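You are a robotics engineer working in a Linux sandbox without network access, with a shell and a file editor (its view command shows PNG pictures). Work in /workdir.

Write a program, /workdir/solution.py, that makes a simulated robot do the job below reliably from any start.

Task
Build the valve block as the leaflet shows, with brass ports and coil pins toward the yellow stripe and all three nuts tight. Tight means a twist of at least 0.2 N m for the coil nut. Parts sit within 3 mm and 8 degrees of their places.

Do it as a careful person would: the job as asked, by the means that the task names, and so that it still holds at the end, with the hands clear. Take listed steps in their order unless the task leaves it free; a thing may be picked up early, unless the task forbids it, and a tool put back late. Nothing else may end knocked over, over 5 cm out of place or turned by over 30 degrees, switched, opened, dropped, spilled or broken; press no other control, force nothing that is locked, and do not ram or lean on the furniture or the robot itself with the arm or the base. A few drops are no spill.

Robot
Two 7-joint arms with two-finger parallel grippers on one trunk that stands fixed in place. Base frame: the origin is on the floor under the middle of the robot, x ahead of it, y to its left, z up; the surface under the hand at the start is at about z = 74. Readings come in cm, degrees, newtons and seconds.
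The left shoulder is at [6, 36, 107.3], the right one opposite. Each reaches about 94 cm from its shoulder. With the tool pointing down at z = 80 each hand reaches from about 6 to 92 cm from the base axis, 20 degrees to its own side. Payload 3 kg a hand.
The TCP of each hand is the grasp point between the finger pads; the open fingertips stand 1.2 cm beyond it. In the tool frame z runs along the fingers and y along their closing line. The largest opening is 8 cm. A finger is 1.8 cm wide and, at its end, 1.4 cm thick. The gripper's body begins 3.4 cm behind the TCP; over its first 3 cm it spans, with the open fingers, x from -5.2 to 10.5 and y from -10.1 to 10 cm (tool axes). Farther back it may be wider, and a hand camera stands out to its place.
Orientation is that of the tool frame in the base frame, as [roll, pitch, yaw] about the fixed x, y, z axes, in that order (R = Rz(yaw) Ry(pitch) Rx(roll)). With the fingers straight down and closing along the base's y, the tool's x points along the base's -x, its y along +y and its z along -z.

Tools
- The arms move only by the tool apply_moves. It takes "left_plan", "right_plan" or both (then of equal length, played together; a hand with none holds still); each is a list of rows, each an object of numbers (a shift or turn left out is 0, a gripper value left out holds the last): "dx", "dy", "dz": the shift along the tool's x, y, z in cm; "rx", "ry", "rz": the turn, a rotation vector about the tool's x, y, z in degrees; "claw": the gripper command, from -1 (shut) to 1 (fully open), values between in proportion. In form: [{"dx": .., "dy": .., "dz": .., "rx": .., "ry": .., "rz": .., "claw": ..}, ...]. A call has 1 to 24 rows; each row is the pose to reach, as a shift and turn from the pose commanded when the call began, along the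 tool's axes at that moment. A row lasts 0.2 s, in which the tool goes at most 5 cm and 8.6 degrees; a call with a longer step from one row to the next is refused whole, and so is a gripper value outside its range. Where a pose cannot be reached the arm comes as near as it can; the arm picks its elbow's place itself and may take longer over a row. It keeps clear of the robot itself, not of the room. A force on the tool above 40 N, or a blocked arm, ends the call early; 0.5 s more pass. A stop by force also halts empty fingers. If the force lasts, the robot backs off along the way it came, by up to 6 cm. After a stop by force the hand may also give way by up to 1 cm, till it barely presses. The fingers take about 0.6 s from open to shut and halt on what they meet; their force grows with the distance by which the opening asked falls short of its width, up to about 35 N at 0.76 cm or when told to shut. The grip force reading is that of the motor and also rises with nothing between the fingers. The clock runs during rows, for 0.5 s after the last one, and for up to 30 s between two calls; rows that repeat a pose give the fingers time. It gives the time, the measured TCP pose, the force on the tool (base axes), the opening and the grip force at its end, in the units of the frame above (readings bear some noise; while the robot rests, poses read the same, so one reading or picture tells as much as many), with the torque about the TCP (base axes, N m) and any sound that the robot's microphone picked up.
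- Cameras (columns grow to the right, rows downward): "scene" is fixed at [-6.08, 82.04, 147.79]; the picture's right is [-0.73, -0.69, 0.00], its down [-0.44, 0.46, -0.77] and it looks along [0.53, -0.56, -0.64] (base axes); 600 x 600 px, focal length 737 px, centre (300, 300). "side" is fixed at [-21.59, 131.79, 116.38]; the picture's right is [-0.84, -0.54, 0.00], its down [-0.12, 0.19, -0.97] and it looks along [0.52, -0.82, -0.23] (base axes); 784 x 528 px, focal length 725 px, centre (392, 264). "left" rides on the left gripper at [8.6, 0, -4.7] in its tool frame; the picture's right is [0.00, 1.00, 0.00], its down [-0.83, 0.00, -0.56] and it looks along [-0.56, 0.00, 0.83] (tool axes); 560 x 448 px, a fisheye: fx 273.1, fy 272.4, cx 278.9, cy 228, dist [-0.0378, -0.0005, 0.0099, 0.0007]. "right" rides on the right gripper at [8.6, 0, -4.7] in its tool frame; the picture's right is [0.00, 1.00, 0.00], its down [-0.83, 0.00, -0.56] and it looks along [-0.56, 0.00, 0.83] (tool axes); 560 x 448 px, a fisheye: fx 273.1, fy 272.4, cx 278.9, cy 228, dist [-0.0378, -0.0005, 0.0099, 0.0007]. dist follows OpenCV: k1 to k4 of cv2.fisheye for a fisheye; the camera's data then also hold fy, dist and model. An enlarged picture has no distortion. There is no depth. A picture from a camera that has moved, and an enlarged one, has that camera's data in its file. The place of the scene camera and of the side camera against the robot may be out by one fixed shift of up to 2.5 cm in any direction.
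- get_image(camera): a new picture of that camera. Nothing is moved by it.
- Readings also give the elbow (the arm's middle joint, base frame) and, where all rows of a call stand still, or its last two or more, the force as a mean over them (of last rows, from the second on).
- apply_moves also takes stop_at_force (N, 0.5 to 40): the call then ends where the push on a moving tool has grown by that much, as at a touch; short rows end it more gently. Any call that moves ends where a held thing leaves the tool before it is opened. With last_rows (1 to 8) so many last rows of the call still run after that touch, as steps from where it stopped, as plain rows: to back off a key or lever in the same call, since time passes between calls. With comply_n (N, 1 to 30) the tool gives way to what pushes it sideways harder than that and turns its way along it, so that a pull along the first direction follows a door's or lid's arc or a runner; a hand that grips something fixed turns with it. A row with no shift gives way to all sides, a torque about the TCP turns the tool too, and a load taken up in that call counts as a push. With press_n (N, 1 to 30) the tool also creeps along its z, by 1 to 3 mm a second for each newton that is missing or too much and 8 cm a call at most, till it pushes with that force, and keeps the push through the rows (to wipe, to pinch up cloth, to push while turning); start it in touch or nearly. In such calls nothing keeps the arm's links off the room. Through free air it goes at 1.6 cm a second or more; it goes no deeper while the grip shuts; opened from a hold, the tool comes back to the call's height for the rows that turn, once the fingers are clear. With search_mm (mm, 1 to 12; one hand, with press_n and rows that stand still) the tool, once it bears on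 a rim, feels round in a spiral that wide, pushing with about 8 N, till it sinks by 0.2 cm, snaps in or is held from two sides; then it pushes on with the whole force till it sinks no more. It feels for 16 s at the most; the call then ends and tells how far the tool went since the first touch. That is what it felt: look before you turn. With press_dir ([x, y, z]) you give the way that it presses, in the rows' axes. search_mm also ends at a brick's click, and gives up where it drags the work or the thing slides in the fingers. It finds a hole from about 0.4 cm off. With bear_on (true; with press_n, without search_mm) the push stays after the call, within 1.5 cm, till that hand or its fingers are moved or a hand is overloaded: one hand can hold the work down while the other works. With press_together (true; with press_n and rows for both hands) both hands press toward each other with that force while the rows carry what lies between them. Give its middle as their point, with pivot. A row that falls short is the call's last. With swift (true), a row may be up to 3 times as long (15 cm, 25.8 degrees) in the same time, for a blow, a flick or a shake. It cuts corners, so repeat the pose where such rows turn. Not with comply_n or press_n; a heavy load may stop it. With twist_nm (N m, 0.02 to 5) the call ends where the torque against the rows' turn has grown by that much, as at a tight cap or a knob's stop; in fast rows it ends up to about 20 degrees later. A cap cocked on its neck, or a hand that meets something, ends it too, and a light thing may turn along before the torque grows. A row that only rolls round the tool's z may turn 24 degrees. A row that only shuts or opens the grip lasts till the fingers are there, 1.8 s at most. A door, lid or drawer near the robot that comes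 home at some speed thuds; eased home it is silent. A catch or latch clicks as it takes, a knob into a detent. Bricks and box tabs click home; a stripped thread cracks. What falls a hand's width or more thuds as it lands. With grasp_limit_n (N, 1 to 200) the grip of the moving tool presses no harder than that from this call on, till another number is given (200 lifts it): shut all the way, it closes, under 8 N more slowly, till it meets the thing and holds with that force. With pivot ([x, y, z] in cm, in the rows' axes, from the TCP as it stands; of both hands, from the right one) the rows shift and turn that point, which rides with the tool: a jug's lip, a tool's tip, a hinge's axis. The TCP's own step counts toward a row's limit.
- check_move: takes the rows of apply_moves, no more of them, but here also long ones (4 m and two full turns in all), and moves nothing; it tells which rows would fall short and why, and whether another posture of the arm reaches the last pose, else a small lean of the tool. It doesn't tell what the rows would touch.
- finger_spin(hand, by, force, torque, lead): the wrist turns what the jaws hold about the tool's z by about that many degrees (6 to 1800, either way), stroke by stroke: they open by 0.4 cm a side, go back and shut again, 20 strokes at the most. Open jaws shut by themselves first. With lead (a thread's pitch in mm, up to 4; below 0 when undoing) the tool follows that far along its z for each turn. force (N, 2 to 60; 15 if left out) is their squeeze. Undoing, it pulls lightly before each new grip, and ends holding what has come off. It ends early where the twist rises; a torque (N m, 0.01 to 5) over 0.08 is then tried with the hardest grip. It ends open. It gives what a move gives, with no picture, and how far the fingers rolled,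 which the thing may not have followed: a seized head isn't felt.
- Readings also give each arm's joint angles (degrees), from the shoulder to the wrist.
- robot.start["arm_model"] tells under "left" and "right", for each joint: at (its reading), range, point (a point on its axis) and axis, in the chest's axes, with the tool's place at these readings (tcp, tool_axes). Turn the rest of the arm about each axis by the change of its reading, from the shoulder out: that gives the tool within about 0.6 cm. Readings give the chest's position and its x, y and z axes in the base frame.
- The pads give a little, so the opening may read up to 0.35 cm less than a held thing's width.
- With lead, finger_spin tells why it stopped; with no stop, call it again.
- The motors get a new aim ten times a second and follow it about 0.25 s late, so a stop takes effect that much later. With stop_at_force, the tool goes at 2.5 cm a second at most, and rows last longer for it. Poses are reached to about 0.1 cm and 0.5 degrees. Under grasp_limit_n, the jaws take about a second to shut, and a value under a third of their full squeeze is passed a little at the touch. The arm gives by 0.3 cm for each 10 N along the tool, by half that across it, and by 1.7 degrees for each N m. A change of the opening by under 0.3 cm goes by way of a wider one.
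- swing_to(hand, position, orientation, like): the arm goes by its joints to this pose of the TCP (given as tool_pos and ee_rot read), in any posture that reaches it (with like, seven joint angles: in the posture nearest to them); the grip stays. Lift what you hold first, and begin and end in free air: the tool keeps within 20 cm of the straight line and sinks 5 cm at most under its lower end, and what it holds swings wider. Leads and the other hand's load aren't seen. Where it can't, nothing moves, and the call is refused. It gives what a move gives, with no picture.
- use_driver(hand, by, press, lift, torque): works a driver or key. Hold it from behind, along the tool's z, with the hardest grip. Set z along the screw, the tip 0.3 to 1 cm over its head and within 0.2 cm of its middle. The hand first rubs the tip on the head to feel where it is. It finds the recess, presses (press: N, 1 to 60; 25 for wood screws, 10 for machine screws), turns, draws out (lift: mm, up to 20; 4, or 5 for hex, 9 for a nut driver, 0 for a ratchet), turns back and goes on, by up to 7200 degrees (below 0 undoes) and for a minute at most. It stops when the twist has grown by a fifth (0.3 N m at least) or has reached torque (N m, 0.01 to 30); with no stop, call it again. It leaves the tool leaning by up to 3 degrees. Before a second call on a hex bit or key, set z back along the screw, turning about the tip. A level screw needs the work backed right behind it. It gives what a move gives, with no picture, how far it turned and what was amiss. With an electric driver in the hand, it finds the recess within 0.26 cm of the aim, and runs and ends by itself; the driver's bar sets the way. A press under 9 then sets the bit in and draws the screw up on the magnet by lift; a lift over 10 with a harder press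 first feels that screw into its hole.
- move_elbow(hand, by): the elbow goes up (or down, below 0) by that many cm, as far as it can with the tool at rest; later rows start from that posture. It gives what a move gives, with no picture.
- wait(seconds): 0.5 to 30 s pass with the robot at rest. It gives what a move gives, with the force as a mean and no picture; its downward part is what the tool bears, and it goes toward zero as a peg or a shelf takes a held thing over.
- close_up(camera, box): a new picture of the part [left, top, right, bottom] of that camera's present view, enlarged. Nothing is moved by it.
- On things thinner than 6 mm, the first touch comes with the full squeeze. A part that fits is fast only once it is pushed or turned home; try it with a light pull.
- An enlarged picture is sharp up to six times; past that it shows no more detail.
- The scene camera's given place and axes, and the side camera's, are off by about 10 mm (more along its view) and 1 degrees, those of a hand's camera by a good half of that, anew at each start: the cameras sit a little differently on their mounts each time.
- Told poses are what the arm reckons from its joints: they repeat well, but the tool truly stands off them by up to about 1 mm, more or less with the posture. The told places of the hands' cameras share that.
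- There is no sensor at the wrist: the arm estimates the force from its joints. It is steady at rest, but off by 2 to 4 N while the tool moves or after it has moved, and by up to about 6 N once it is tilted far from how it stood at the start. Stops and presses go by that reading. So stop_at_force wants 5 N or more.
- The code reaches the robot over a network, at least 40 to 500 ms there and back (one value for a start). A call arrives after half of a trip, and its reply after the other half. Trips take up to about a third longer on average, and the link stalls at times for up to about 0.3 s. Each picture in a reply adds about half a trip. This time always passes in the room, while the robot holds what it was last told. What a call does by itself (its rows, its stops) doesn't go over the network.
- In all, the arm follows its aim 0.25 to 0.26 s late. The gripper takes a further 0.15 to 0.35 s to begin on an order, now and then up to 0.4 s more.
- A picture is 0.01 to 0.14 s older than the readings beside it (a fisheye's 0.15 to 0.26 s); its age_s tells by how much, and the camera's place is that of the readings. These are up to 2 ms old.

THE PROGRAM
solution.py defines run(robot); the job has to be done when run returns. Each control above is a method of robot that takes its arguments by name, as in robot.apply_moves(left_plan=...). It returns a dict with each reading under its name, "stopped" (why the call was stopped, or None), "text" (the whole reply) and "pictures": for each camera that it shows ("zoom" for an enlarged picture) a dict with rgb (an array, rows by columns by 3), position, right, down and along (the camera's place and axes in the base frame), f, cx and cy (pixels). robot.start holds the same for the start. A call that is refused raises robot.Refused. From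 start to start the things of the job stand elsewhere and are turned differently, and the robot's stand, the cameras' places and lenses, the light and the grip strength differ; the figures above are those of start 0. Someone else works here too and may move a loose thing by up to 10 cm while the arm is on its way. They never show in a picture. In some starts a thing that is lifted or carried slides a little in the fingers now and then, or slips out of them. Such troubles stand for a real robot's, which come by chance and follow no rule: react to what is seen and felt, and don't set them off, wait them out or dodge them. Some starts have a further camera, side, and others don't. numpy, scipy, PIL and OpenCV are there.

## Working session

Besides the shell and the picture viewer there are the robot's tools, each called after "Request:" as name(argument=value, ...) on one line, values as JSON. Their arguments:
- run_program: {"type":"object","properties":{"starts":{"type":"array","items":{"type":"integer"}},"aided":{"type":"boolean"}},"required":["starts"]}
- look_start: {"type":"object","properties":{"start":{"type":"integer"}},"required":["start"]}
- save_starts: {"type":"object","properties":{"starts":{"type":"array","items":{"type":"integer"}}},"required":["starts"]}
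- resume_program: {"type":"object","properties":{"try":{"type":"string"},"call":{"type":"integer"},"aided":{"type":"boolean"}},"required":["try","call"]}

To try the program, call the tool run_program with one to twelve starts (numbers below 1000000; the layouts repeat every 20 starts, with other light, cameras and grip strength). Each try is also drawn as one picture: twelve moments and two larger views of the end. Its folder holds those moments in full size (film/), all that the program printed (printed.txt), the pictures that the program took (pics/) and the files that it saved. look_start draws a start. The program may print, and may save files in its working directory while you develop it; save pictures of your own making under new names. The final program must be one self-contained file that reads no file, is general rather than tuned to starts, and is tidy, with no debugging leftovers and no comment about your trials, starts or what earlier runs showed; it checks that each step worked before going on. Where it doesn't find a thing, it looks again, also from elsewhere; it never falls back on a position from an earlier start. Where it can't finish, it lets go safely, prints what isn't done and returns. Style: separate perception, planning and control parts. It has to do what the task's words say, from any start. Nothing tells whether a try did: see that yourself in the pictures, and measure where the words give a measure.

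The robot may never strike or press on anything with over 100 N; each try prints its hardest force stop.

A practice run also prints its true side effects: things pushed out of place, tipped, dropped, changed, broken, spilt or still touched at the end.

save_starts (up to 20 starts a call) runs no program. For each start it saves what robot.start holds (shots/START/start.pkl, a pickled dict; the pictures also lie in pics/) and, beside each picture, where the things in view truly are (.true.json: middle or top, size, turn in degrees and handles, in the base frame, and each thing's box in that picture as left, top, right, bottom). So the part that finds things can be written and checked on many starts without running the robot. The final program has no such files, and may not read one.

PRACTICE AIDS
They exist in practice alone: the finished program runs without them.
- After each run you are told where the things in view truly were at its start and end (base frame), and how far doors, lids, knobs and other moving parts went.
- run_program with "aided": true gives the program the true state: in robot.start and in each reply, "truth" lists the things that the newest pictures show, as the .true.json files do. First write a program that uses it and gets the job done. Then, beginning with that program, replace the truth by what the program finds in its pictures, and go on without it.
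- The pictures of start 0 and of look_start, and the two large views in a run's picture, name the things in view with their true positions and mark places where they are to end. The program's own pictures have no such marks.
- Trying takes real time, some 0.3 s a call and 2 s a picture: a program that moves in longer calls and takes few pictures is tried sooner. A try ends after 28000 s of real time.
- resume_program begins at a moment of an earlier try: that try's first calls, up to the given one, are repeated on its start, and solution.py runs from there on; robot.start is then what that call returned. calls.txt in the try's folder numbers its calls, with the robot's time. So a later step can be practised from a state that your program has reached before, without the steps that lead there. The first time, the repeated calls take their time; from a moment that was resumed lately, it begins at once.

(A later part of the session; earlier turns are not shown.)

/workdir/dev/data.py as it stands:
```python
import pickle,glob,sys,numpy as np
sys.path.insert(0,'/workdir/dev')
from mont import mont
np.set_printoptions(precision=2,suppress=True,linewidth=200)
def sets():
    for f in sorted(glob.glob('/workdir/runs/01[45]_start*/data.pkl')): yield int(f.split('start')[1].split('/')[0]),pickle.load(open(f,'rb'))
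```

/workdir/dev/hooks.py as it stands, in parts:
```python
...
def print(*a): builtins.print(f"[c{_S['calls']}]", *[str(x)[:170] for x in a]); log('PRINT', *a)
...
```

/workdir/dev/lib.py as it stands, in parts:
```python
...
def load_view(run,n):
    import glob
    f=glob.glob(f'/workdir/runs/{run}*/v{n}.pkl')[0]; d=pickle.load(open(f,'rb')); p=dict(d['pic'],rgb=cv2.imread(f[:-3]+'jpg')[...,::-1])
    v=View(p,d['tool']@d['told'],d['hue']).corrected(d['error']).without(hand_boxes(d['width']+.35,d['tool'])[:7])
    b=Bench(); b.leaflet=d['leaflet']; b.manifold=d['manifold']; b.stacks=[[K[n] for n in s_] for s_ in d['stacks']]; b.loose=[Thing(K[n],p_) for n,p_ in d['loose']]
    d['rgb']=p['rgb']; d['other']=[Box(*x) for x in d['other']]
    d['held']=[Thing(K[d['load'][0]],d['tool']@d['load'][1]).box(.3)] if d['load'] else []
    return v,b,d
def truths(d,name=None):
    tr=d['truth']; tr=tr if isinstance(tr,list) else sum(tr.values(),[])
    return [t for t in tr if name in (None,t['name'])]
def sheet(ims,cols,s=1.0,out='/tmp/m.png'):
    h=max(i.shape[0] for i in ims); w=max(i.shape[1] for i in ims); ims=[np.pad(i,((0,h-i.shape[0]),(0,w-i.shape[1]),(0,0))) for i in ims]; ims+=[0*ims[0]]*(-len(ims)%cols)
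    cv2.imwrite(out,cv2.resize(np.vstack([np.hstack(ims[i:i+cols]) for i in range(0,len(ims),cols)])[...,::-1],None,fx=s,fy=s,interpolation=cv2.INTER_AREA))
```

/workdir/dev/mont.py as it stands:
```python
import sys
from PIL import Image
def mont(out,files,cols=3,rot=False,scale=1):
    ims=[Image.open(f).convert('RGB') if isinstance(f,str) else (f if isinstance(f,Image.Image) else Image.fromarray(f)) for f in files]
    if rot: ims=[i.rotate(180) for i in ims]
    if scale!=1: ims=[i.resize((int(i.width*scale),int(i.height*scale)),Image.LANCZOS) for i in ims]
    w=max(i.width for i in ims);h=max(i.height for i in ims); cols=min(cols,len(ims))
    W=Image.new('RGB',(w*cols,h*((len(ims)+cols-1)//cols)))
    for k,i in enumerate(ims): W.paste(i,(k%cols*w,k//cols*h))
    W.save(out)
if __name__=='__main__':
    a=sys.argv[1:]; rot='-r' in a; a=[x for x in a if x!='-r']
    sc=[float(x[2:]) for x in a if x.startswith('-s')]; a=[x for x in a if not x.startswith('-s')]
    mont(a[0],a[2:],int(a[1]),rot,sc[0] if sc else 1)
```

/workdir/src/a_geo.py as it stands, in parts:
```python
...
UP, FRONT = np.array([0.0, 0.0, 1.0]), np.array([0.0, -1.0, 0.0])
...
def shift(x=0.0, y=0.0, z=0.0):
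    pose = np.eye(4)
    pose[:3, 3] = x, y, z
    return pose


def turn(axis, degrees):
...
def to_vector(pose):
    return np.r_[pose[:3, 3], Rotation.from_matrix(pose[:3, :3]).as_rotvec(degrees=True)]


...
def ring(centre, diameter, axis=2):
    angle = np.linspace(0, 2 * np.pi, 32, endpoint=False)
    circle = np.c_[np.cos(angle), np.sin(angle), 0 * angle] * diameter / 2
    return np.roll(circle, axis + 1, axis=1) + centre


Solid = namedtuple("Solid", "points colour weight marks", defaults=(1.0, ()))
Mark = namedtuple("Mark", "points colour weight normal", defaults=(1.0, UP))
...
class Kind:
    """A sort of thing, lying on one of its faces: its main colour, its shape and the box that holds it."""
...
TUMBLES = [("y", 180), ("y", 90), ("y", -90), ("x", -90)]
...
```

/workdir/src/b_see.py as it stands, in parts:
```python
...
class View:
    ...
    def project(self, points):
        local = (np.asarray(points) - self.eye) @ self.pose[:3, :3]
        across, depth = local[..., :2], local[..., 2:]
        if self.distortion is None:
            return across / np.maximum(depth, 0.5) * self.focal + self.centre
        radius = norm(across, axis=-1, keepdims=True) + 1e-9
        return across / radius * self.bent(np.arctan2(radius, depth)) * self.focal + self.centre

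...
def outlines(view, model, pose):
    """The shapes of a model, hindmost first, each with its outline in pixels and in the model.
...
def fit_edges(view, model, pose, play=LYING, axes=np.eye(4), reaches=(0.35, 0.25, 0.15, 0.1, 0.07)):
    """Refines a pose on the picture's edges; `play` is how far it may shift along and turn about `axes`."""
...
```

```bash
cd /workdir; grep -a "sight_part\|CAND\|PRINT\| transfer \|STOPPED.*blocked" runs/024_start48/log.txt | sed -e 's/(\([0-9.]*\), \(left\|right\)/(\2/' -e 's/-> None//' | tr -s ' ' | grep -v ' transfer ' | cut -c1-200 | head -150
```

```text
[0s c0 p0] PRINT red body no red body was found
[126s c19 p6] CAND red body@[58.41 32.68 74. 0. 0. 80.4 ] 0.65 TRUE valve body [59.9, 32.4, 75.2] yaw 80.0 tilt 0
[158s c22 p7] sight_part red body@[58.51 32.67 73.96 0. 0. 80.12] mid [59.5 32.5 75.06] TRUE valve body [59.9, 32.4, 75.2] yaw 80.0 tilt 0
[193s c49 p14] CAND red body#3@[ 53.42 29.53 74. 0. 0. 176.4 ] 0.76 TRUE valve body [53.4, 30.2, 75.2] yaw -2.0 tilt 180
[231s c53 p15] sight_part red body#1@[ 53.14 29.83 74.07 0. 0. 178.24] mid [53.14 29.83 75.17] TRUE valve body [53.4, 30.2, 75.2] yaw -2.0 tilt 180
[240s c56 p16] sight_part red body#1@[ 53.72 29.73 74.04 0. 0. 179.17] mid [53.72 29.73 75.14] TRUE valve body [53.4, 30.2, 75.2] yaw -2.0 tilt 180
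[276s c74 p17] sight_part red body#2@[47.31 20.94 73.96 0. 0. 39.1 ] mid [47.31 20.94 75.36] TRUE valve body [47.8, 20.7, 75.4] yaw -139.0 tilt 90
[281s c76 p18] sight_part red body#2@[47.32 20.93 73.95 0. 0. 39.23] mid [47.32 20.93 75.35] TRUE valve body [47.8, 20.7, 75.4] yaw -139.0 tilt 90
[320s c94 p19] sight_part RAISED Failure('the red body is not where it was')
[320s c94 p19] PRINT red body the red body is not where it was
[351s c118 p25] CAND red body@[ 49.14 22.74 74. 0. 0. -80.4 ] 0.68 TRUE valve body [47.9, 22.5, 75.2] yaw -82.0 tilt 0
[386s c122 p26] sight_part red body#1@[ 48.28 22.63 73.96 0. 0. -81.57] mid [48.28 22.63 75.06] TRUE valve body [47.9, 22.5, 75.2] yaw -82.0 tilt 0
[394s c124 p27] sight_part red body@[ 49.21 22.66 73.96 0. 0. -81.49] mid [48.23 22.51 75.06] TRUE valve body [47.9, 22.5, 75.2] yaw -82.0 tilt 0
[402s c126 p28] sight_part red body@[ 49.25 22.77 73.96 0. 0. -81.69] mid [48.26 22.62 75.06] TRUE valve body [47.9, 22.5, 75.2] yaw -82.0 tilt 0
[438s c153 p35] CAND red body#3@[ 48.5 27.1 74. -0. -0. -152.4] 0.79 TRUE valve body [48.4, 27.5, 75.2] yaw 27.0 tilt 180
[475s c157 p36] sight_part red body#1@[ 48.31 27.08 74.07 -0. -0. -152.86] mid [48.31 27.08 75.17] TRUE valve body [48.4, 27.5, 75.2] yaw 27.0 tilt 180
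[489s c160 p37] sight_part red body#1@[ 48.79 27.25 74.06 -0. -0. -152.61] mid [48.79 27.25 75.16] TRUE valve body [48.4, 27.5, 75.2] yaw 27.0 tilt 180
[529s c180 p38] sight_part red body#2@[44.49 17.56 73.93 0. 0. 27.94] mid [44.49 17.56 75.33] TRUE valve body [44.8, 17.2, 75.4] yaw -128.0 tilt 90
[542s c186 p39] sight_part red body#2@[44.35 17.48 73.94 0. 0. 27.81] mid [44.35 17.48 75.34] TRUE valve body [44.8, 17.2, 75.4] yaw -128.0 tilt 90
[568s c196 p40] sight_part red body@[44.24 18.66 73.96 0. 0. 29.73] mid [44.74 17.79 75.06] TRUE valve body [45.0, 17.5, 75.2] yaw 30.0 tilt 0
[572s c198 p41] sight_part red body@[44.27 18.67 73.96 0. 0. 30.26] mid [44.77 17.81 75.06] TRUE valve body [45.0, 17.5, 75.2] yaw 30.0 tilt 0
[612s c228 p48] CAND red body#2@[ 39.55 29.74 74. -0. -0. -128.4 ] 0.65 TRUE valve body [39.4, 30.0, 75.4] yaw 59.0 tilt 90
[647s c231 p49] sight_part red body#3@[ 39.55 29.64 73.98 -0. -0. -127.71] mid [39.55 29.64 75.38] TRUE valve body [39.4, 30.0, 75.4] yaw 59.0 tilt 90
[652s c233 p50] sight_part red body#3@[ 39.53 29.67 73.98 -0. -0. -127.66] mid [39.53 29.67 75.38] TRUE valve body [39.4, 30.0, 75.4] yaw 59.0 tilt 90
[678s c245 p51] sight_part red body#3@[ 45.04 17.83 73.95 -0. -0. -127.53] mid [45.04 17.83 75.35] TRUE valve body [44.9, 18.2, 75.4] yaw 59.0 tilt 90
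[702s c255 p52] sight_part red body@[ 45.37 17.08 73.96 -0. -0. -147.65] mid [44.84 17.93 75.06] TRUE valve body [44.8, 18.3, 75.2] yaw -148.0 tilt 0
[709s c257 p53] sight_part red body@[ 45.53 17.18 73.96 -0. -0. -148.08] mid [45. 18.03 75.06] TRUE valve body [44.8, 18.3, 75.2] yaw -148.0 tilt 0
[748s c285 p60] CAND red body#3@[ 46.03 20.72 74. 0. 0. 147.6 ] 0.71 TRUE valve body [46.5, 21.1, 75.4] yaw -24.0 tilt 90
[780s c287 p61] sight_part coil@[ 64.35 -24.88 73.99 0. 0. -80.7 ] mid [ 64.35 -24.88 75.39] TRUE solenoid coil [63.8, -24.9, 75.4] yaw -80.0 tilt 0
[791s c293 p62] STOPPED stopped in row 6 (right hand): the arm was blocked (forearm on something outside); the commanded pose is now the measured one [-24.7, -18.3, -10.4, 135.0, -10.4, 73.5, -30.5] [
[791s c293 p62] PRINT drop the right arm stopped: stopped in row 6 (right hand): the arm was blocked (forearm on something outside); the commanded pose is now the measured one
[857s c320 p69] sight_part coil@[ 48.07 -6.02 73.99 0. 0. -89.77] mid [48.07 -6.02 75.39] TRUE solenoid coil [47.5, -6.0, 75.4] yaw -90.0 tilt 0
[898s c353 p76] CAND coil#3@[ 57.92 -10.35 74. 0. 0. 56.4 ] 0.76 TRUE solenoid coil [57.7, -10.7, 75.4] yaw -26.0 tilt 0
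[898s c353 p76] CAND coil#3@[ 42.06 -10.77 74. 0. 0. 171.6 ] 0.73 TRUE solenoid coil [42.1, -9.9, 75.4] yaw -9.0 tilt 180
[898s c353 p76] CAND coil#3@[ 67.62 -2.5 74. 0. 0. 151.2 ] 0.72 TRUE solenoid coil [68.0, -1.9, 75.4] yaw 155.0 tilt 0
[933s c356 p77] sight_part coil#1@[ 42.02 -10.59 73.97 0. 0. 170.44] mid [ 42.02 -10.59 75.37] TRUE solenoid coil [42.1, -9.9, 75.4] yaw -9.0 tilt 180
[947s c361 p78] sight_part coil#1@[ 41.99 -10.54 73.97 0. 0. 171.02] mid [ 41.99 -10.54 75.37] TRUE solenoid coil [42.1, -9.9, 75.4] yaw -9.0 tilt 180
[985s c381 p79] sight_part coil#4@[ 44.89 2.88 73.98 0. 0. -60.36] mid [44.89 2.88 75.58] TRUE solenoid coil [44.9, 3.0, 76.2] yaw -60.0 tilt 90
[990s c383 p80] sight_part coil#4@[ 44.93 2.94 73.98 0. 0. -60.4 ] mid [44.93 2.94 75.58] TRUE solenoid coil [44.9, 3.0, 76.2] yaw -60.0 tilt 90
[1022s c398 p81] sight_part coil#4@[ 47.88 -6.05 74. 0. 0. -60.16] mid [47.88 -6.05 75.6 ] TRUE solenoid coil [48.0, -6.0, 76.2] yaw -60.0 tilt 90
[1060s c417 p82] sight_part coil@[ 45.3 3.15 73.99 0. 0. -60.53] mid [45.3 3.15 75.39] TRUE solenoid coil [44.8, 2.9, 75.4] yaw -61.0 tilt 0
[1066s c419 p83] sight_part coil@[ 45.28 3.17 73.98 0. 0. -60.51] mid [45.28 3.17 75.38] TRUE solenoid coil [44.8, 2.9, 75.4] yaw -61.0 tilt 0
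[1108s c451 p90] CAND coil#1@[ 67.7 -2.55 74. 0. 0. 152.4 ] 0.75 TRUE solenoid coil [68.0, -1.9, 75.4] yaw 155.0 tilt 0
[1108s c451 p90] CAND coil#3@[ 58. -10.27 74. 0. 0. 51.6 ] 0.74 TRUE solenoid coil [57.7, -10.7, 75.4] yaw -26.0 tilt 0
[1146s c457 p91] sight_part coil@[ 57.95 -10.28 73.99 0. 0. -26.63] mid [ 57.95 -10.28 75.39] TRUE solenoid coil [57.7, -10.7, 75.4] yaw -26.0 tilt 0
[1152s c459 p92] sight_part coil@[ 57.99 -10.27 73.99 0. 0. -26.11] mid [ 57.99 -10.27 75.39] TRUE solenoid coil [57.7, -10.7, 75.4] yaw -26.0 tilt 0
[1194s c490 p99] CAND coil#3@[ 67.67 -2.56 74. 0. 0. 147.6 ] 0.75 TRUE solenoid coil [68.0, -1.9, 75.4] yaw 155.0 tilt 0
[1194s c490 p99] CAND coil#1@[ 55.8 -30.9 74. 0. 0. -15.6] 0.74 TRUE solenoid coil [55.7, -31.3, 75.4] yaw 165.0 tilt 180
[1228s c492 p100] sight_part nut@[56.45 21. 74. 0. 0. 4.66] mid [56.45 21. 74.6 ] TRUE coil nut [56.5, 21.0, 74.7] yaw 57.0 tilt 0
[1264s c521 p107] CAND nut#1@[39. 9.68 74. 0. 0. 0. ] 0.83 TRUE coil nut [39.0, 9.7, 74.7] yaw 35.0 tilt 0
[1264s c521 p107] CAND nut#1@[ 51.38 -14.4 74. 0. 0. 0. ] 0.74 TRUE coil nut [51.5, -14.3, 74.7] yaw -114.0 tilt 0
[1264s c521 p107] CAND nut#1@[49.76 22.47 74. 0. 0. 0. ] 0.61 TRUE coil nut [49.8, 22.6, 74.7] yaw 108.0 tilt 180
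[1302s c525 p108] sight_part RAISED Failure('the nut is not where it was')
[1302s c525 p108] PRINT nut the nut is not where it was
[1332s c549 p114] CAND nut@[38.97 9.62 74. 0. 0. 0. ] 0.85 TRUE coil nut [39.0, 9.7, 74.7] yaw 35.0 tilt 0
[1332s c549 p114] CAND nut#1@[ 51.48 -14.43 74. 0. 0. 0. ] 0.78 TRUE coil nut [51.5, -14.3, 74.7] yaw -114.0 tilt 0
[1332s c549 p114] CAND nut@[49.73 22.34 74. 0. 0. 0. ] 0.44 TRUE coil nut [49.8, 22.6, 74.7] yaw 108.0 tilt 180
[1370s c553 p115] sight_part nut#1@[49.81 22.63 74. 0. 0. -6.63] mid [49.81 22.63 74.9 ] TRUE coil nut [49.8, 22.6, 74.7] yaw 108.0 tilt 180
[1373s c555 p116] sight_part nut#1@[ 49.76 22.64 73.99 0. 0. -17.01] mid [49.76 22.64 74.89] TRUE coil nut [49.8, 22.6, 74.7] yaw 108.0 tilt 180
[1386s c561 p117] sight_part RAISED Failure('the nut is not where it was')
[1386s c561 p117] PRINT nut the nut is not where it was
[1417s c585 p123] CAND nut@[38.85 9.6 74. 0. 0. 0. ] 0.94 TRUE coil nut [39.0, 9.7, 74.7] yaw 35.0 tilt 0
[1417s c585 p123] CAND nut#1@[ 51.53 -14.36 74. 0. 0. 0. ] 0.83 TRUE coil nut [51.5, -14.3, 74.7] yaw -114.0 tilt 0
[1417s c585 p123] CAND nut#1@[49.74 22.47 74. 0. 0. 0. ] 0.47 TRUE coil nut [49.8, 22.6, 74.7] yaw 108.0 tilt 180
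[1455s c589 p124] sight_part nut#1@[49.85 22.62 73.99 0. 0. 7.51] mid [49.85 22.62 74.89] TRUE coil nut [49.8, 22.6, 74.7] yaw 108.0 tilt 180
[1483s c600 p125] sight_part nut#2@[ 56.96 21.45 74. -0. -0. -123.52] mid [56.96 21.45 75.27] TRUE coil nut [56.8, 21.4, 75.3] yaw -32.0 tilt 90
[1488s c602 p126] sight_part nut#2@[ 56.61 21.31 73.75 -6.35 5.4 -121.58] mid [56.76 21.28 75.01] TRUE coil nut [56.8, 21.4, 75.3] yaw -32.0 tilt 90
[1491s c604 p127] sight_part nut#2@[ 56.61 21.32 73.72 -6.92 6.32 -121.56] mid [56.78 21.28 74.98] TRUE coil nut [56.8, 21.4, 75.3] yaw -32.0 tilt 90
[1527s c622 p128] sight_part nut#2@[ 57.35 21.16 73.87 0.24 13.22 -95.55] mid [57.52 20.97 75.12] TRUE coil nut [57.5, 20.9, 75.3] yaw 171.0 tilt 90
[1531s c624 p129] sight_part nut#2@[ 57.94 20.43 73.69 -21.61 -18.01 79.82] mid [57.39 20.52 74.84] TRUE coil nut [57.5, 20.9, 75.3] yaw 171.0 tilt 90
[1531s c624 p129] PRINT nut no hand can get at the nut
[1555s c643 p135] CAND nut#1@[38.98 9.68 74. 0. 0. 0. ] 0.83 TRUE coil nut [39.0, 9.7, 74.7] yaw 35.0 tilt 0
[1555s c643 p135] CAND nut@[ 51.3 -14.4 74. 0. 0. 0. ] 0.74 TRUE coil nut [51.5, -14.3, 74.7] yaw -114.0 tilt 0
[1555s c643 p135] CAND nut#2@[57.23 20.68 74. 0. 0. 80.4 ] 0.73 TRUE coil nut [57.5, 20.9, 75.3] yaw 171.0 tilt 90
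[1590s c646 p136] sight_part nut#2@[57.57 20.52 73.87 -5.19 -3.92 81.08] mid [57.44 20.55 75.14] TRUE coil nut [57.5, 20.9, 75.3] yaw 171.0 tilt 90
[1594s c648 p137] sight_part nut#2@[57.45 20.75 73.99 0. 0. 81.47] mid [57.45 20.75 75.27] TRUE coil nut [57.5, 20.9, 75.3] yaw 171.0 tilt 90
[1613s c658 p138] sight_part nut#2@[ 59.66 20.89 74. 0. 0. -36.36] mid [59.66 20.89 75.28] TRUE coil nut [59.9, 20.6, 75.3] yaw -9.0 tilt 90
[1618s c660 p139] sight_part nut#2@[59.79 20.55 74. 0. 0. 78.95] mid [59.79 20.55 75.27] TRUE coil nut [59.9, 20.6, 75.3] yaw -9.0 tilt 90
[1624s c662 p140] sight_part nut#2@[59.66 20.26 73.83 5.09 4.73 80.67] mid [59.8 20.24 75.1 ] TRUE coil nut [59.9, 20.6, 75.3] yaw -9.0 tilt 90
[1627s c664 p141] sight_part nut#2@[59.83 20.53 73.99 0. 0. 81.29] mid [59.83 20.53 75.27] TRUE coil nut [59.9, 20.6, 75.3] yaw -9.0 tilt 90
[1646s c674 p142] sight_part nut#2@[ 57.17 21.49 73.9 0.04 14.04 -97.5 ] mid [57.35 21.29 75.14] TRUE coil nut [57.4, 21.2, 75.3] yaw -9.0 tilt 90
[1650s c676 p143] sight_part nut#2@[ 57.57 20.74 73.62 -12.25 -9.76 80.41] mid [57.26 20.8 74.86] TRUE coil nut [57.4, 21.2, 75.3] yaw -9.0 tilt 90
[1650s c676 p143] PRINT nut no hand can get at the nut
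[1650s c676 p143] PRINT nut no hand can get at the nut
[1674s c696 p149] CAND nut#1@[38.99 9.61 74. 0. 0. 0. ] 0.85 TRUE coil nut [39.0, 9.7, 74.7] yaw 35.0 tilt 0
[1674s c696 p149] CAND nut#1@[ 51.52 -14.36 74. 0. 0. 0. ] 0.76 TRUE coil nut [51.5, -14.3, 74.7] yaw -114.0 tilt 0
[1674s c696 p149] CAND nut#2@[57.26 20.98 74. 0. 0. 91.2 ] 0.75 TRUE coil nut [57.4, 21.2, 75.3] yaw -9.0 tilt 90
[1709s c699 p150] sight_part nut#2@[ 57.1 21.56 74. 0. 0. -39.28] mid [57.1 21.56 75.28] TRUE coil nut [57.4, 21.2, 75.3] yaw -9.0 tilt 90
[1713s c701 p151] sight_part nut#2@[57.28 21.03 74. 0. 0. 79.29] mid [57.28 21.03 75.27] TRUE coil nut [57.4, 21.2, 75.3] yaw -9.0 tilt 90
[1718s c703 p152] sight_part nut#2@[ 57.41 21.46 73.93 7.79 4.93 -99.53] mid [57.35 21.29 75.19] TRUE coil nut [57.4, 21.2, 75.3] yaw -9.0 tilt 90
[1722s c705 p153] sight_part nut#2@[57.49 20.78 73.61 -7.65 -5.58 80.4 ] mid [57.3 20.82 74.87] TRUE coil nut [57.4, 21.2, 75.3] yaw -9.0 tilt 90
[1725s c707 p154] sight_part nut#2@[57.58 20.71 73.68 -9.96 -7.83 80.61] mid [57.33 20.76 74.93] TRUE coil nut [57.4, 21.2, 75.3] yaw -9.0 tilt 90
[1744s c717 p155] sight_part nut#2@[56.14 21.29 73.79 3.78 3.38 80.77] mid [56.24 21.28 75.06] TRUE coil nut [56.4, 21.7, 75.3] yaw -9.0 tilt 90
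[1747s c719 p156] sight_part nut#2@[56.1 21.32 73.64 5.69 5.65 80.83] mid [56.26 21.31 74.91] TRUE coil nut [56.4, 21.7, 75.3] yaw -9.0 tilt 90
[1766s c729 p157] sight_part nut#2@[ 57.16 20.97 73.91 -16.97 -14.61 79.43] mid [56.72 21.05 75.11] TRUE coil nut [56.8, 21.4, 75.3] yaw -9.0 tilt 90
[1766s c729 p157] PRINT nut no hand can get at the nut
[1792s c749 p163] CAND nut#1@[38.85 9.63 74. 0. 0. 0. ] 0.94 TRUE coil nut [39.0, 9.7, 74.7] yaw 35.0 tilt 0
[1792s c749 p163] CAND nut#1@[ 51.52 -14.36 74. 0. 0. 0. ] 0.83 TRUE coil nut [51.5, -14.3, 74.7] yaw -114.0 tilt 0
[1792s c749 p163] CAND nut#2@[ 57.1 21.49 74. -0. -0. -147.6 ] 0.71 TRUE coil nut [56.8, 21.4, 75.3] yaw -9.0 tilt 90
[1830s c755 p164] sight_part nut#2@[56.86 21.32 73.99 0. 0. 83.53] mid [56.86 21.32 75.26] TRUE coil nut [56.8, 21.4, 75.3] yaw -9.0 tilt 90
[1841s c762 p165] sight_part nut#2@[ 56.64 21.72 73.92 -0.47 14.3 -97.33] mid [56.83 21.51 75.16] TRUE coil nut [56.8, 21.4, 75.3] yaw -9.0 tilt 90
[1845s c764 p166] sight_part nut#2@[56.76 21.32 73.99 0. 0. 80.78] mid [56.76 21.32 75.27] TRUE coil nut [56.8, 21.4, 75.3] yaw -9.0 tilt 90
[1848s c766 p167] sight_part nut#2@[ 56.87 21.7 73.87 8.2 4.19 -99.09] mid [56.8 21.54 75.14] TRUE coil nut [56.8, 21.4, 75.3] yaw -9.0 tilt 90
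[1852s c768 p168] sight_part nut#2@[56.51 21.09 73.64 10.08 9.34 80.07] mid [56.78 21.05 74.89] TRUE coil nut [56.8, 21.4, 75.3] yaw -9.0 tilt 90
[1855s c770 p169] sight_part nut#2@[56.88 21. 73.63 -8.38 -6.67 80.78] mid [56.66 21.04 74.89] TRUE coil nut [56.8, 21.4, 75.3] yaw -9.0 tilt 90
[1858s c772 p170] sight_part nut#2@[56.79 21.22 73.99 0. 0. 80.54] mid [56.79 21.22 75.27] TRUE coil nut [56.8, 21.4, 75.3] yaw -9.0 tilt 90
[1878s c782 p171] sight_part nut#2@[56.4 21.04 73.99 0. 0. 80.52] mid [56.4 21.04 75.26] TRUE coil nut [56.5, 21.3, 75.3] yaw -9.0 tilt 90
[1906s c794 p172] sight_part nut@[57.29 21.61 74. 0. 0. 6.71] mid [57.29 21.61 74.6 ] TRUE coil nut [57.3, 21.5, 74.7] yaw 120.0 tilt 0
[1911s c796 p173] sight_part nut@[57.26 21.55 74. 0. 0. 4.9 ] mid [57.26 21.55 74.6 ] TRUE coil nut [57.3, 21.5, 74.7] yaw 120.0 tilt 0
[1945s c823 p180] CAND nut#1@[38.96 9.73 74. 0. 0. 0. ] 0.82 TRUE coil nut [39.0, 9.7, 74.7] yaw 35.0 tilt 0
[1945s c823 p180] CAND nut#1@[ 51.35 -14.5 74. 0. 0. 0. ] 0.74 TRUE coil nut [51.5, -14.3, 74.7] yaw -114.0 tilt 0
[1945s c823 p180] CAND nut#2@[ 65.19 26.54 74. -0. -0. -180. ] 0.65 TRUE coil nut [65.8, 26.7, 74.7] yaw 74.0 tilt 180
[1980s c826 p181] sight_part nut#1@[65.77 26.74 74. 0. 0. -0.22] mid [65.77 26.74 74.9 ] TRUE coil nut [65.8, 26.7, 74.7] yaw 74.0 tilt 180
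[1988s c832 p182] sight_part nut#1@[65.79 26.66 74. 0. 0. 7.19] mid [65.79 26.66 74.9 ] TRUE coil nut [65.8, 26.7, 74.7] yaw 74.0 tilt 180
[2014s c843 p183] sight_part nut#2@[ 57.85 20.71 73.99 -13.11 20. -119.89] mid [58.23 20.51 75.19] TRUE coil nut [58.1, 20.5, 75.3] yaw 151.0 tilt 90
[2019s c845 p184] sight_part nut#2@[ 57.81 20.55 73.69 -5.92 4.79 -118.66] mid [57.95 20.53 74.96] TRUE coil nut [58.1, 20.5, 75.3] yaw 151.0 tilt 90
[2045s c856 p185] sight_part nut@[54.17 21.1 74. 0. 0. -2.78] mid [54.17 21.1 74.6 ] TRUE coil nut [54.2, 21.1, 74.7] yaw -163.0 tilt 0
[2050s c858 p186] sight_part nut@[54.14 21.08 74. 0. 0. 2.7 ] mid [54.14 21.08 74.6 ] TRUE coil nut [54.2, 21.1, 74.7] yaw -163.0 tilt 0
[2087s c887 p193] CAND nut#1@[38.99 9.67 74. 0. 0. 0. ] 0.86 TRUE coil nut [39.0, 9.7, 74.7] yaw 35.0 tilt 0
[2087s c887 p193] CAND nut#1@[ 51.45 -14.49 74. 0. 0. 0. ] 0.77 TRUE coil nut [51.5, -14.3, 74.7] yaw -114.0 tilt 0
[2087s c887 p193] CAND nut#2@[ 53.41 17.61 74. 0. 0. 156. ] 0.69 TRUE coil nut [53.2, 17.7, 75.3] yaw 74.0 tilt 90
[2121s c890 p194] sight_part seal plate@[ 44.21 40.19 75.38 -0. -0. -121.81] mid [43.36 40.72 75.58] TRUE seal plate [43.4, 40.7, 75.6] yaw -122.0 tilt 0
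[2162s c921 p201] CAND seal plate@[ 47.48 45.26 75.4 -0. -0. -123.6 ] 0.75 TRUE seal plate [46.7, 46.0, 75.6] yaw -122.0 tilt 0
[2162s c921 p201] CAND seal plate@[ 43.91 38.23 75.4 -0. -0. -120. ] 0.68 TRUE seal plate [43.0, 39.0, 75.2] yaw -122.0 tilt 25
[2162s c921 p201] CAND seal plate@[ 38.26 33.57 75.4 -0. -0. -116.4 ] 0.67 TRUE seal plate [37.2, 34.3, 74.6] yaw -118.0 tilt 13
[2196s c924 p202] sight_part seal plate@[ 43.96 38.54 74.85 25.99 14.59 -119.56] mid [43.06 38.99 75.03] TRUE seal plate [43.0, 39.0, 75.2] yaw -122.0 tilt 25
[2202s c926 p203] sight_part seal plate@[ 43.89 38.52 74.82 26.75 14.92 -119.42] mid [42.99 38.98 75.01] TRUE seal plate [43.0, 39.0, 75.2] yaw -122.0 tilt 25
[2209s c930 p204] sight_part seal plate@[ 43.88 38.53 74.88 26.83 14.93 -119.34] mid [42.98 38.98 75.06] TRUE seal plate [43.0, 39.0, 75.2] yaw -122.0 tilt 25
[2233s c940 p205] sight_part seal plate@[ 51.67 32.21 73.97 -0. -0. -134.88] mid [50.97 32.92 74.17] TRUE seal plate [51.0, 32.9, 74.2] yaw -135.0 tilt 0
[2238s c942 p206] sight_part seal plate@[ 51.7 32.18 73.97 -0. -0. -135.01] mid [51. 32.89 74.17] TRUE seal plate [51.0, 32.9, 74.2] yaw -135.0 tilt 0
[2274s c969 p213] CAND seal plate@[ 47.46 45.43 75.4 -0. -0. -123.6 ] 0.72 TRUE seal plate [46.7, 46.0, 75.6] yaw -122.0 tilt 0
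[2274s c969 p213] CAND seal plate@[ 41.66 38.4 75.4 -0. -0. -135.6 ] 0.68 TRUE seal plate [41.3, 39.0, 74.6] yaw -134.0 tilt 0
[2274s c969 p213] CAND seal plate@[ 37.99 33.55 75.4 -0. -0. -116.4 ] 0.67 TRUE seal plate [37.2, 34.3, 74.6] yaw -118.0 tilt 13
[2309s c972 p214] sight_part seal plate@[ 42.04 38.31 74.38 -0. -0. -134.36] mid [41.32 39.01 74.58] TRUE seal plate [41.3, 39.0, 74.6] yaw -134.0 tilt 0
[2317s c976 p215] sight_part seal plate@[ 42.01 38.35 74.38 -0. -0. -134.2 ] mid [41.29 39.04 74.58] TRUE seal plate [41.3, 39.0, 74.6] yaw -134.0 tilt 0
[2339s c986 p216] sight_part seal plate@[ 51.67 32.24 73.97 -0. -0. -134. ] mid [50.95 32.94 74.17] TRUE seal plate [51.0, 32.9, 74.2] yaw -134.0 tilt 0
[2374s c1015 p223] CAND seal plate@[ 47.39 45.31 75.4 -0. -0. -123.6 ] 0.73 TRUE seal plate [46.6, 46.1, 75.6] yaw -123.0 tilt 0
[2374s c1015 p223] CAND seal plate@[ 42.68 37.89 75.4 -0. -0. -120. ] 0.70 TRUE seal plate [42.0, 38.7, 74.6] yaw -121.0 tilt 0
[2374s c1015 p223] CAND seal plate@[ 37.97 33.6 75.4 -0. -0. -120. ] 0.69 TRUE seal plate [37.1, 34.4, 74.5] yaw -119.0 tilt 12
[2410s c1018 p224] sight_part seal plate@[ 42.8 38.17 74.37 -0. -0. -120.64] mid [41.94 38.68 74.57] TRUE seal plate [42.0, 38.7, 74.6] yaw -121.0 tilt 0
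[2432s c1028 p225] sight_part seal plate@[ 51.74 32.53 73.96 -0. -0. -120.34] mid [50.88 33.04 74.16] TRUE seal plate [51.0, 33.0, 74.2] yaw -120.0 tilt 0
[2469s c1056 p232] CAND seal plate@[ 38.11 33.64 75.4 -0. -0. -116.4 ] 0.66 TRUE seal plate [37.1, 34.4, 74.5] yaw -119.0 tilt 12
[2469s c1056 p232] CAND seal plate@[ 46.86 44.65 75.4 -0. -0. -120. ] 0.63 TRUE seal plate [46.1, 45.4, 75.5] yaw -123.0 tilt 42
[2469s c1056 p232] CAND seal plate@[ 44.73 43.05 75.4 -0. -0. -123.6 ] 0.62 TRUE seal plate [44.1, 43.6, 74.6] yaw -123.0 tilt 0
[2501s c1057 p232] PRINT Not done: station 1 lacks its plate, body, coil, nut.
[2501s c1057 p232] PRINT Not done: station 2 lacks its plate, body, coil, nut.
[2501s c1057 p232] PRINT Not done: station 3 lacks its plate, body, coil, nut.
```

```bash
cd /workdir/dev; R=../runs/024_start48; python3 mont.py /tmp/m.png 4 -r -s0.62 $R/v15.jpg $R/v17.jpg $R/v19.jpg $R/v26.jpg $R/v108.jpg $R/v117.jpg $R/v115.jpg $R/v100.jpg $R/v125.jpg $R/v126.jpg $R/v138.jpg $R/v143.jpg
```

```text
(no output)
```

View /tmp/m.png

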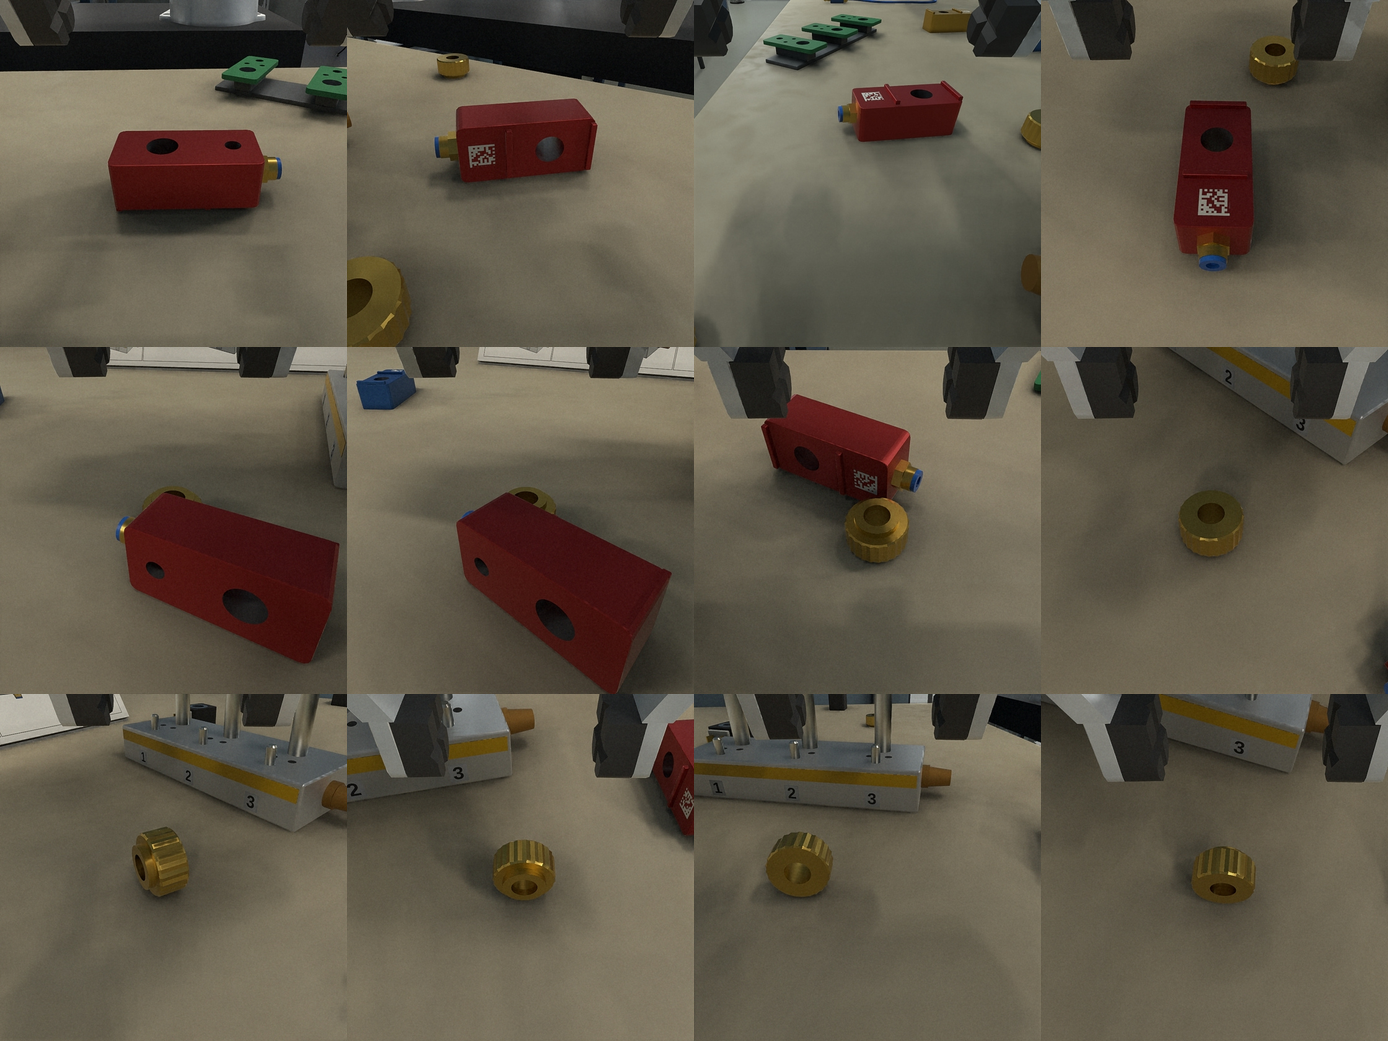

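```bash
cd /workdir/dev; cat > t_nutm.py <<'E'
from lib import *
def model(h,db,ch=0):
    ringm=[Mark(ring((0,0,1.5),1.07),None,2.0)]
    return [[Solid(np.r_[ring((0,0,h),2.55),ring((0,0,1.5),2.52)],'yellow',marks=ringm+[Mark(ring((0,0,h),2.4),None,1.0,-UP)]),Solid(np.r_[ring((0,0,0),db),ring((0,0,h),db)],None,marks=[Mark(ring((0,0,0),1.07),None,2.0,-UP)])]]
ims=[]
for n,face,yaw in ((115,1,0),(181,1,0),(125,2,-122),(126,2,-122),(139,2,81),(183,2,-119)):
    v,b,d=load_view('024',n); t=min(truths(d,'coil nut'),key=lambda t:norm(v.project(np.array(t['centre']))-280))
    k=Kind('nut','nut','yellow',model(.35,1.8),(-1.3,-1.3,0),(1.3,1.3,1.5),TUMBLES[:2]).faces[face]
    f=fit_edges(v,k.model,shift(*t['centre'][:2],74)@turn('z',yaw))
    c=v.project(np.array(t['centre'])).astype(int); S=4; im=cv2.resize(np.clip(d['rgb'][c[1]-70:c[1]+70,c[0]-70:c[0]+70]*1.5,0,255).astype('u1'),None,fx=S,fy=S,interpolation=cv2.INTER_CUBIC)
    for sh,px,_ in outlines(v,k.model,f.pose): cv2.polylines(im,[np.round((px-c+70.5)*S).astype(np.int32)],True,(0,255,255),1)
    ims.append(im[::-1,::-1]); print(n,f.agreement,to_vector(f.pose))
sheet(ims,3,.8)
E
python3 t_nutm.py
```

```text
115 0.8794601041650802 [49.79 22.63 74.    0.    0.    0.03]
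181 0.9010258372747213 [65.81 26.74 73.99  0.    0.   -3.67]
125 0.8805530171712924 [  56.78   21.19   74.     -0.     -0.   -123.01]
126 0.9205612526472771 [  56.71   21.2    73.99   -0.     -0.   -121.4 ]
139 0.9191833290864121 [59.85 20.86 74.    0.    0.   79.59]
183 0.9332131882211272 [  58.02   20.33   73.99   -0.     -0.   -120.93]
```

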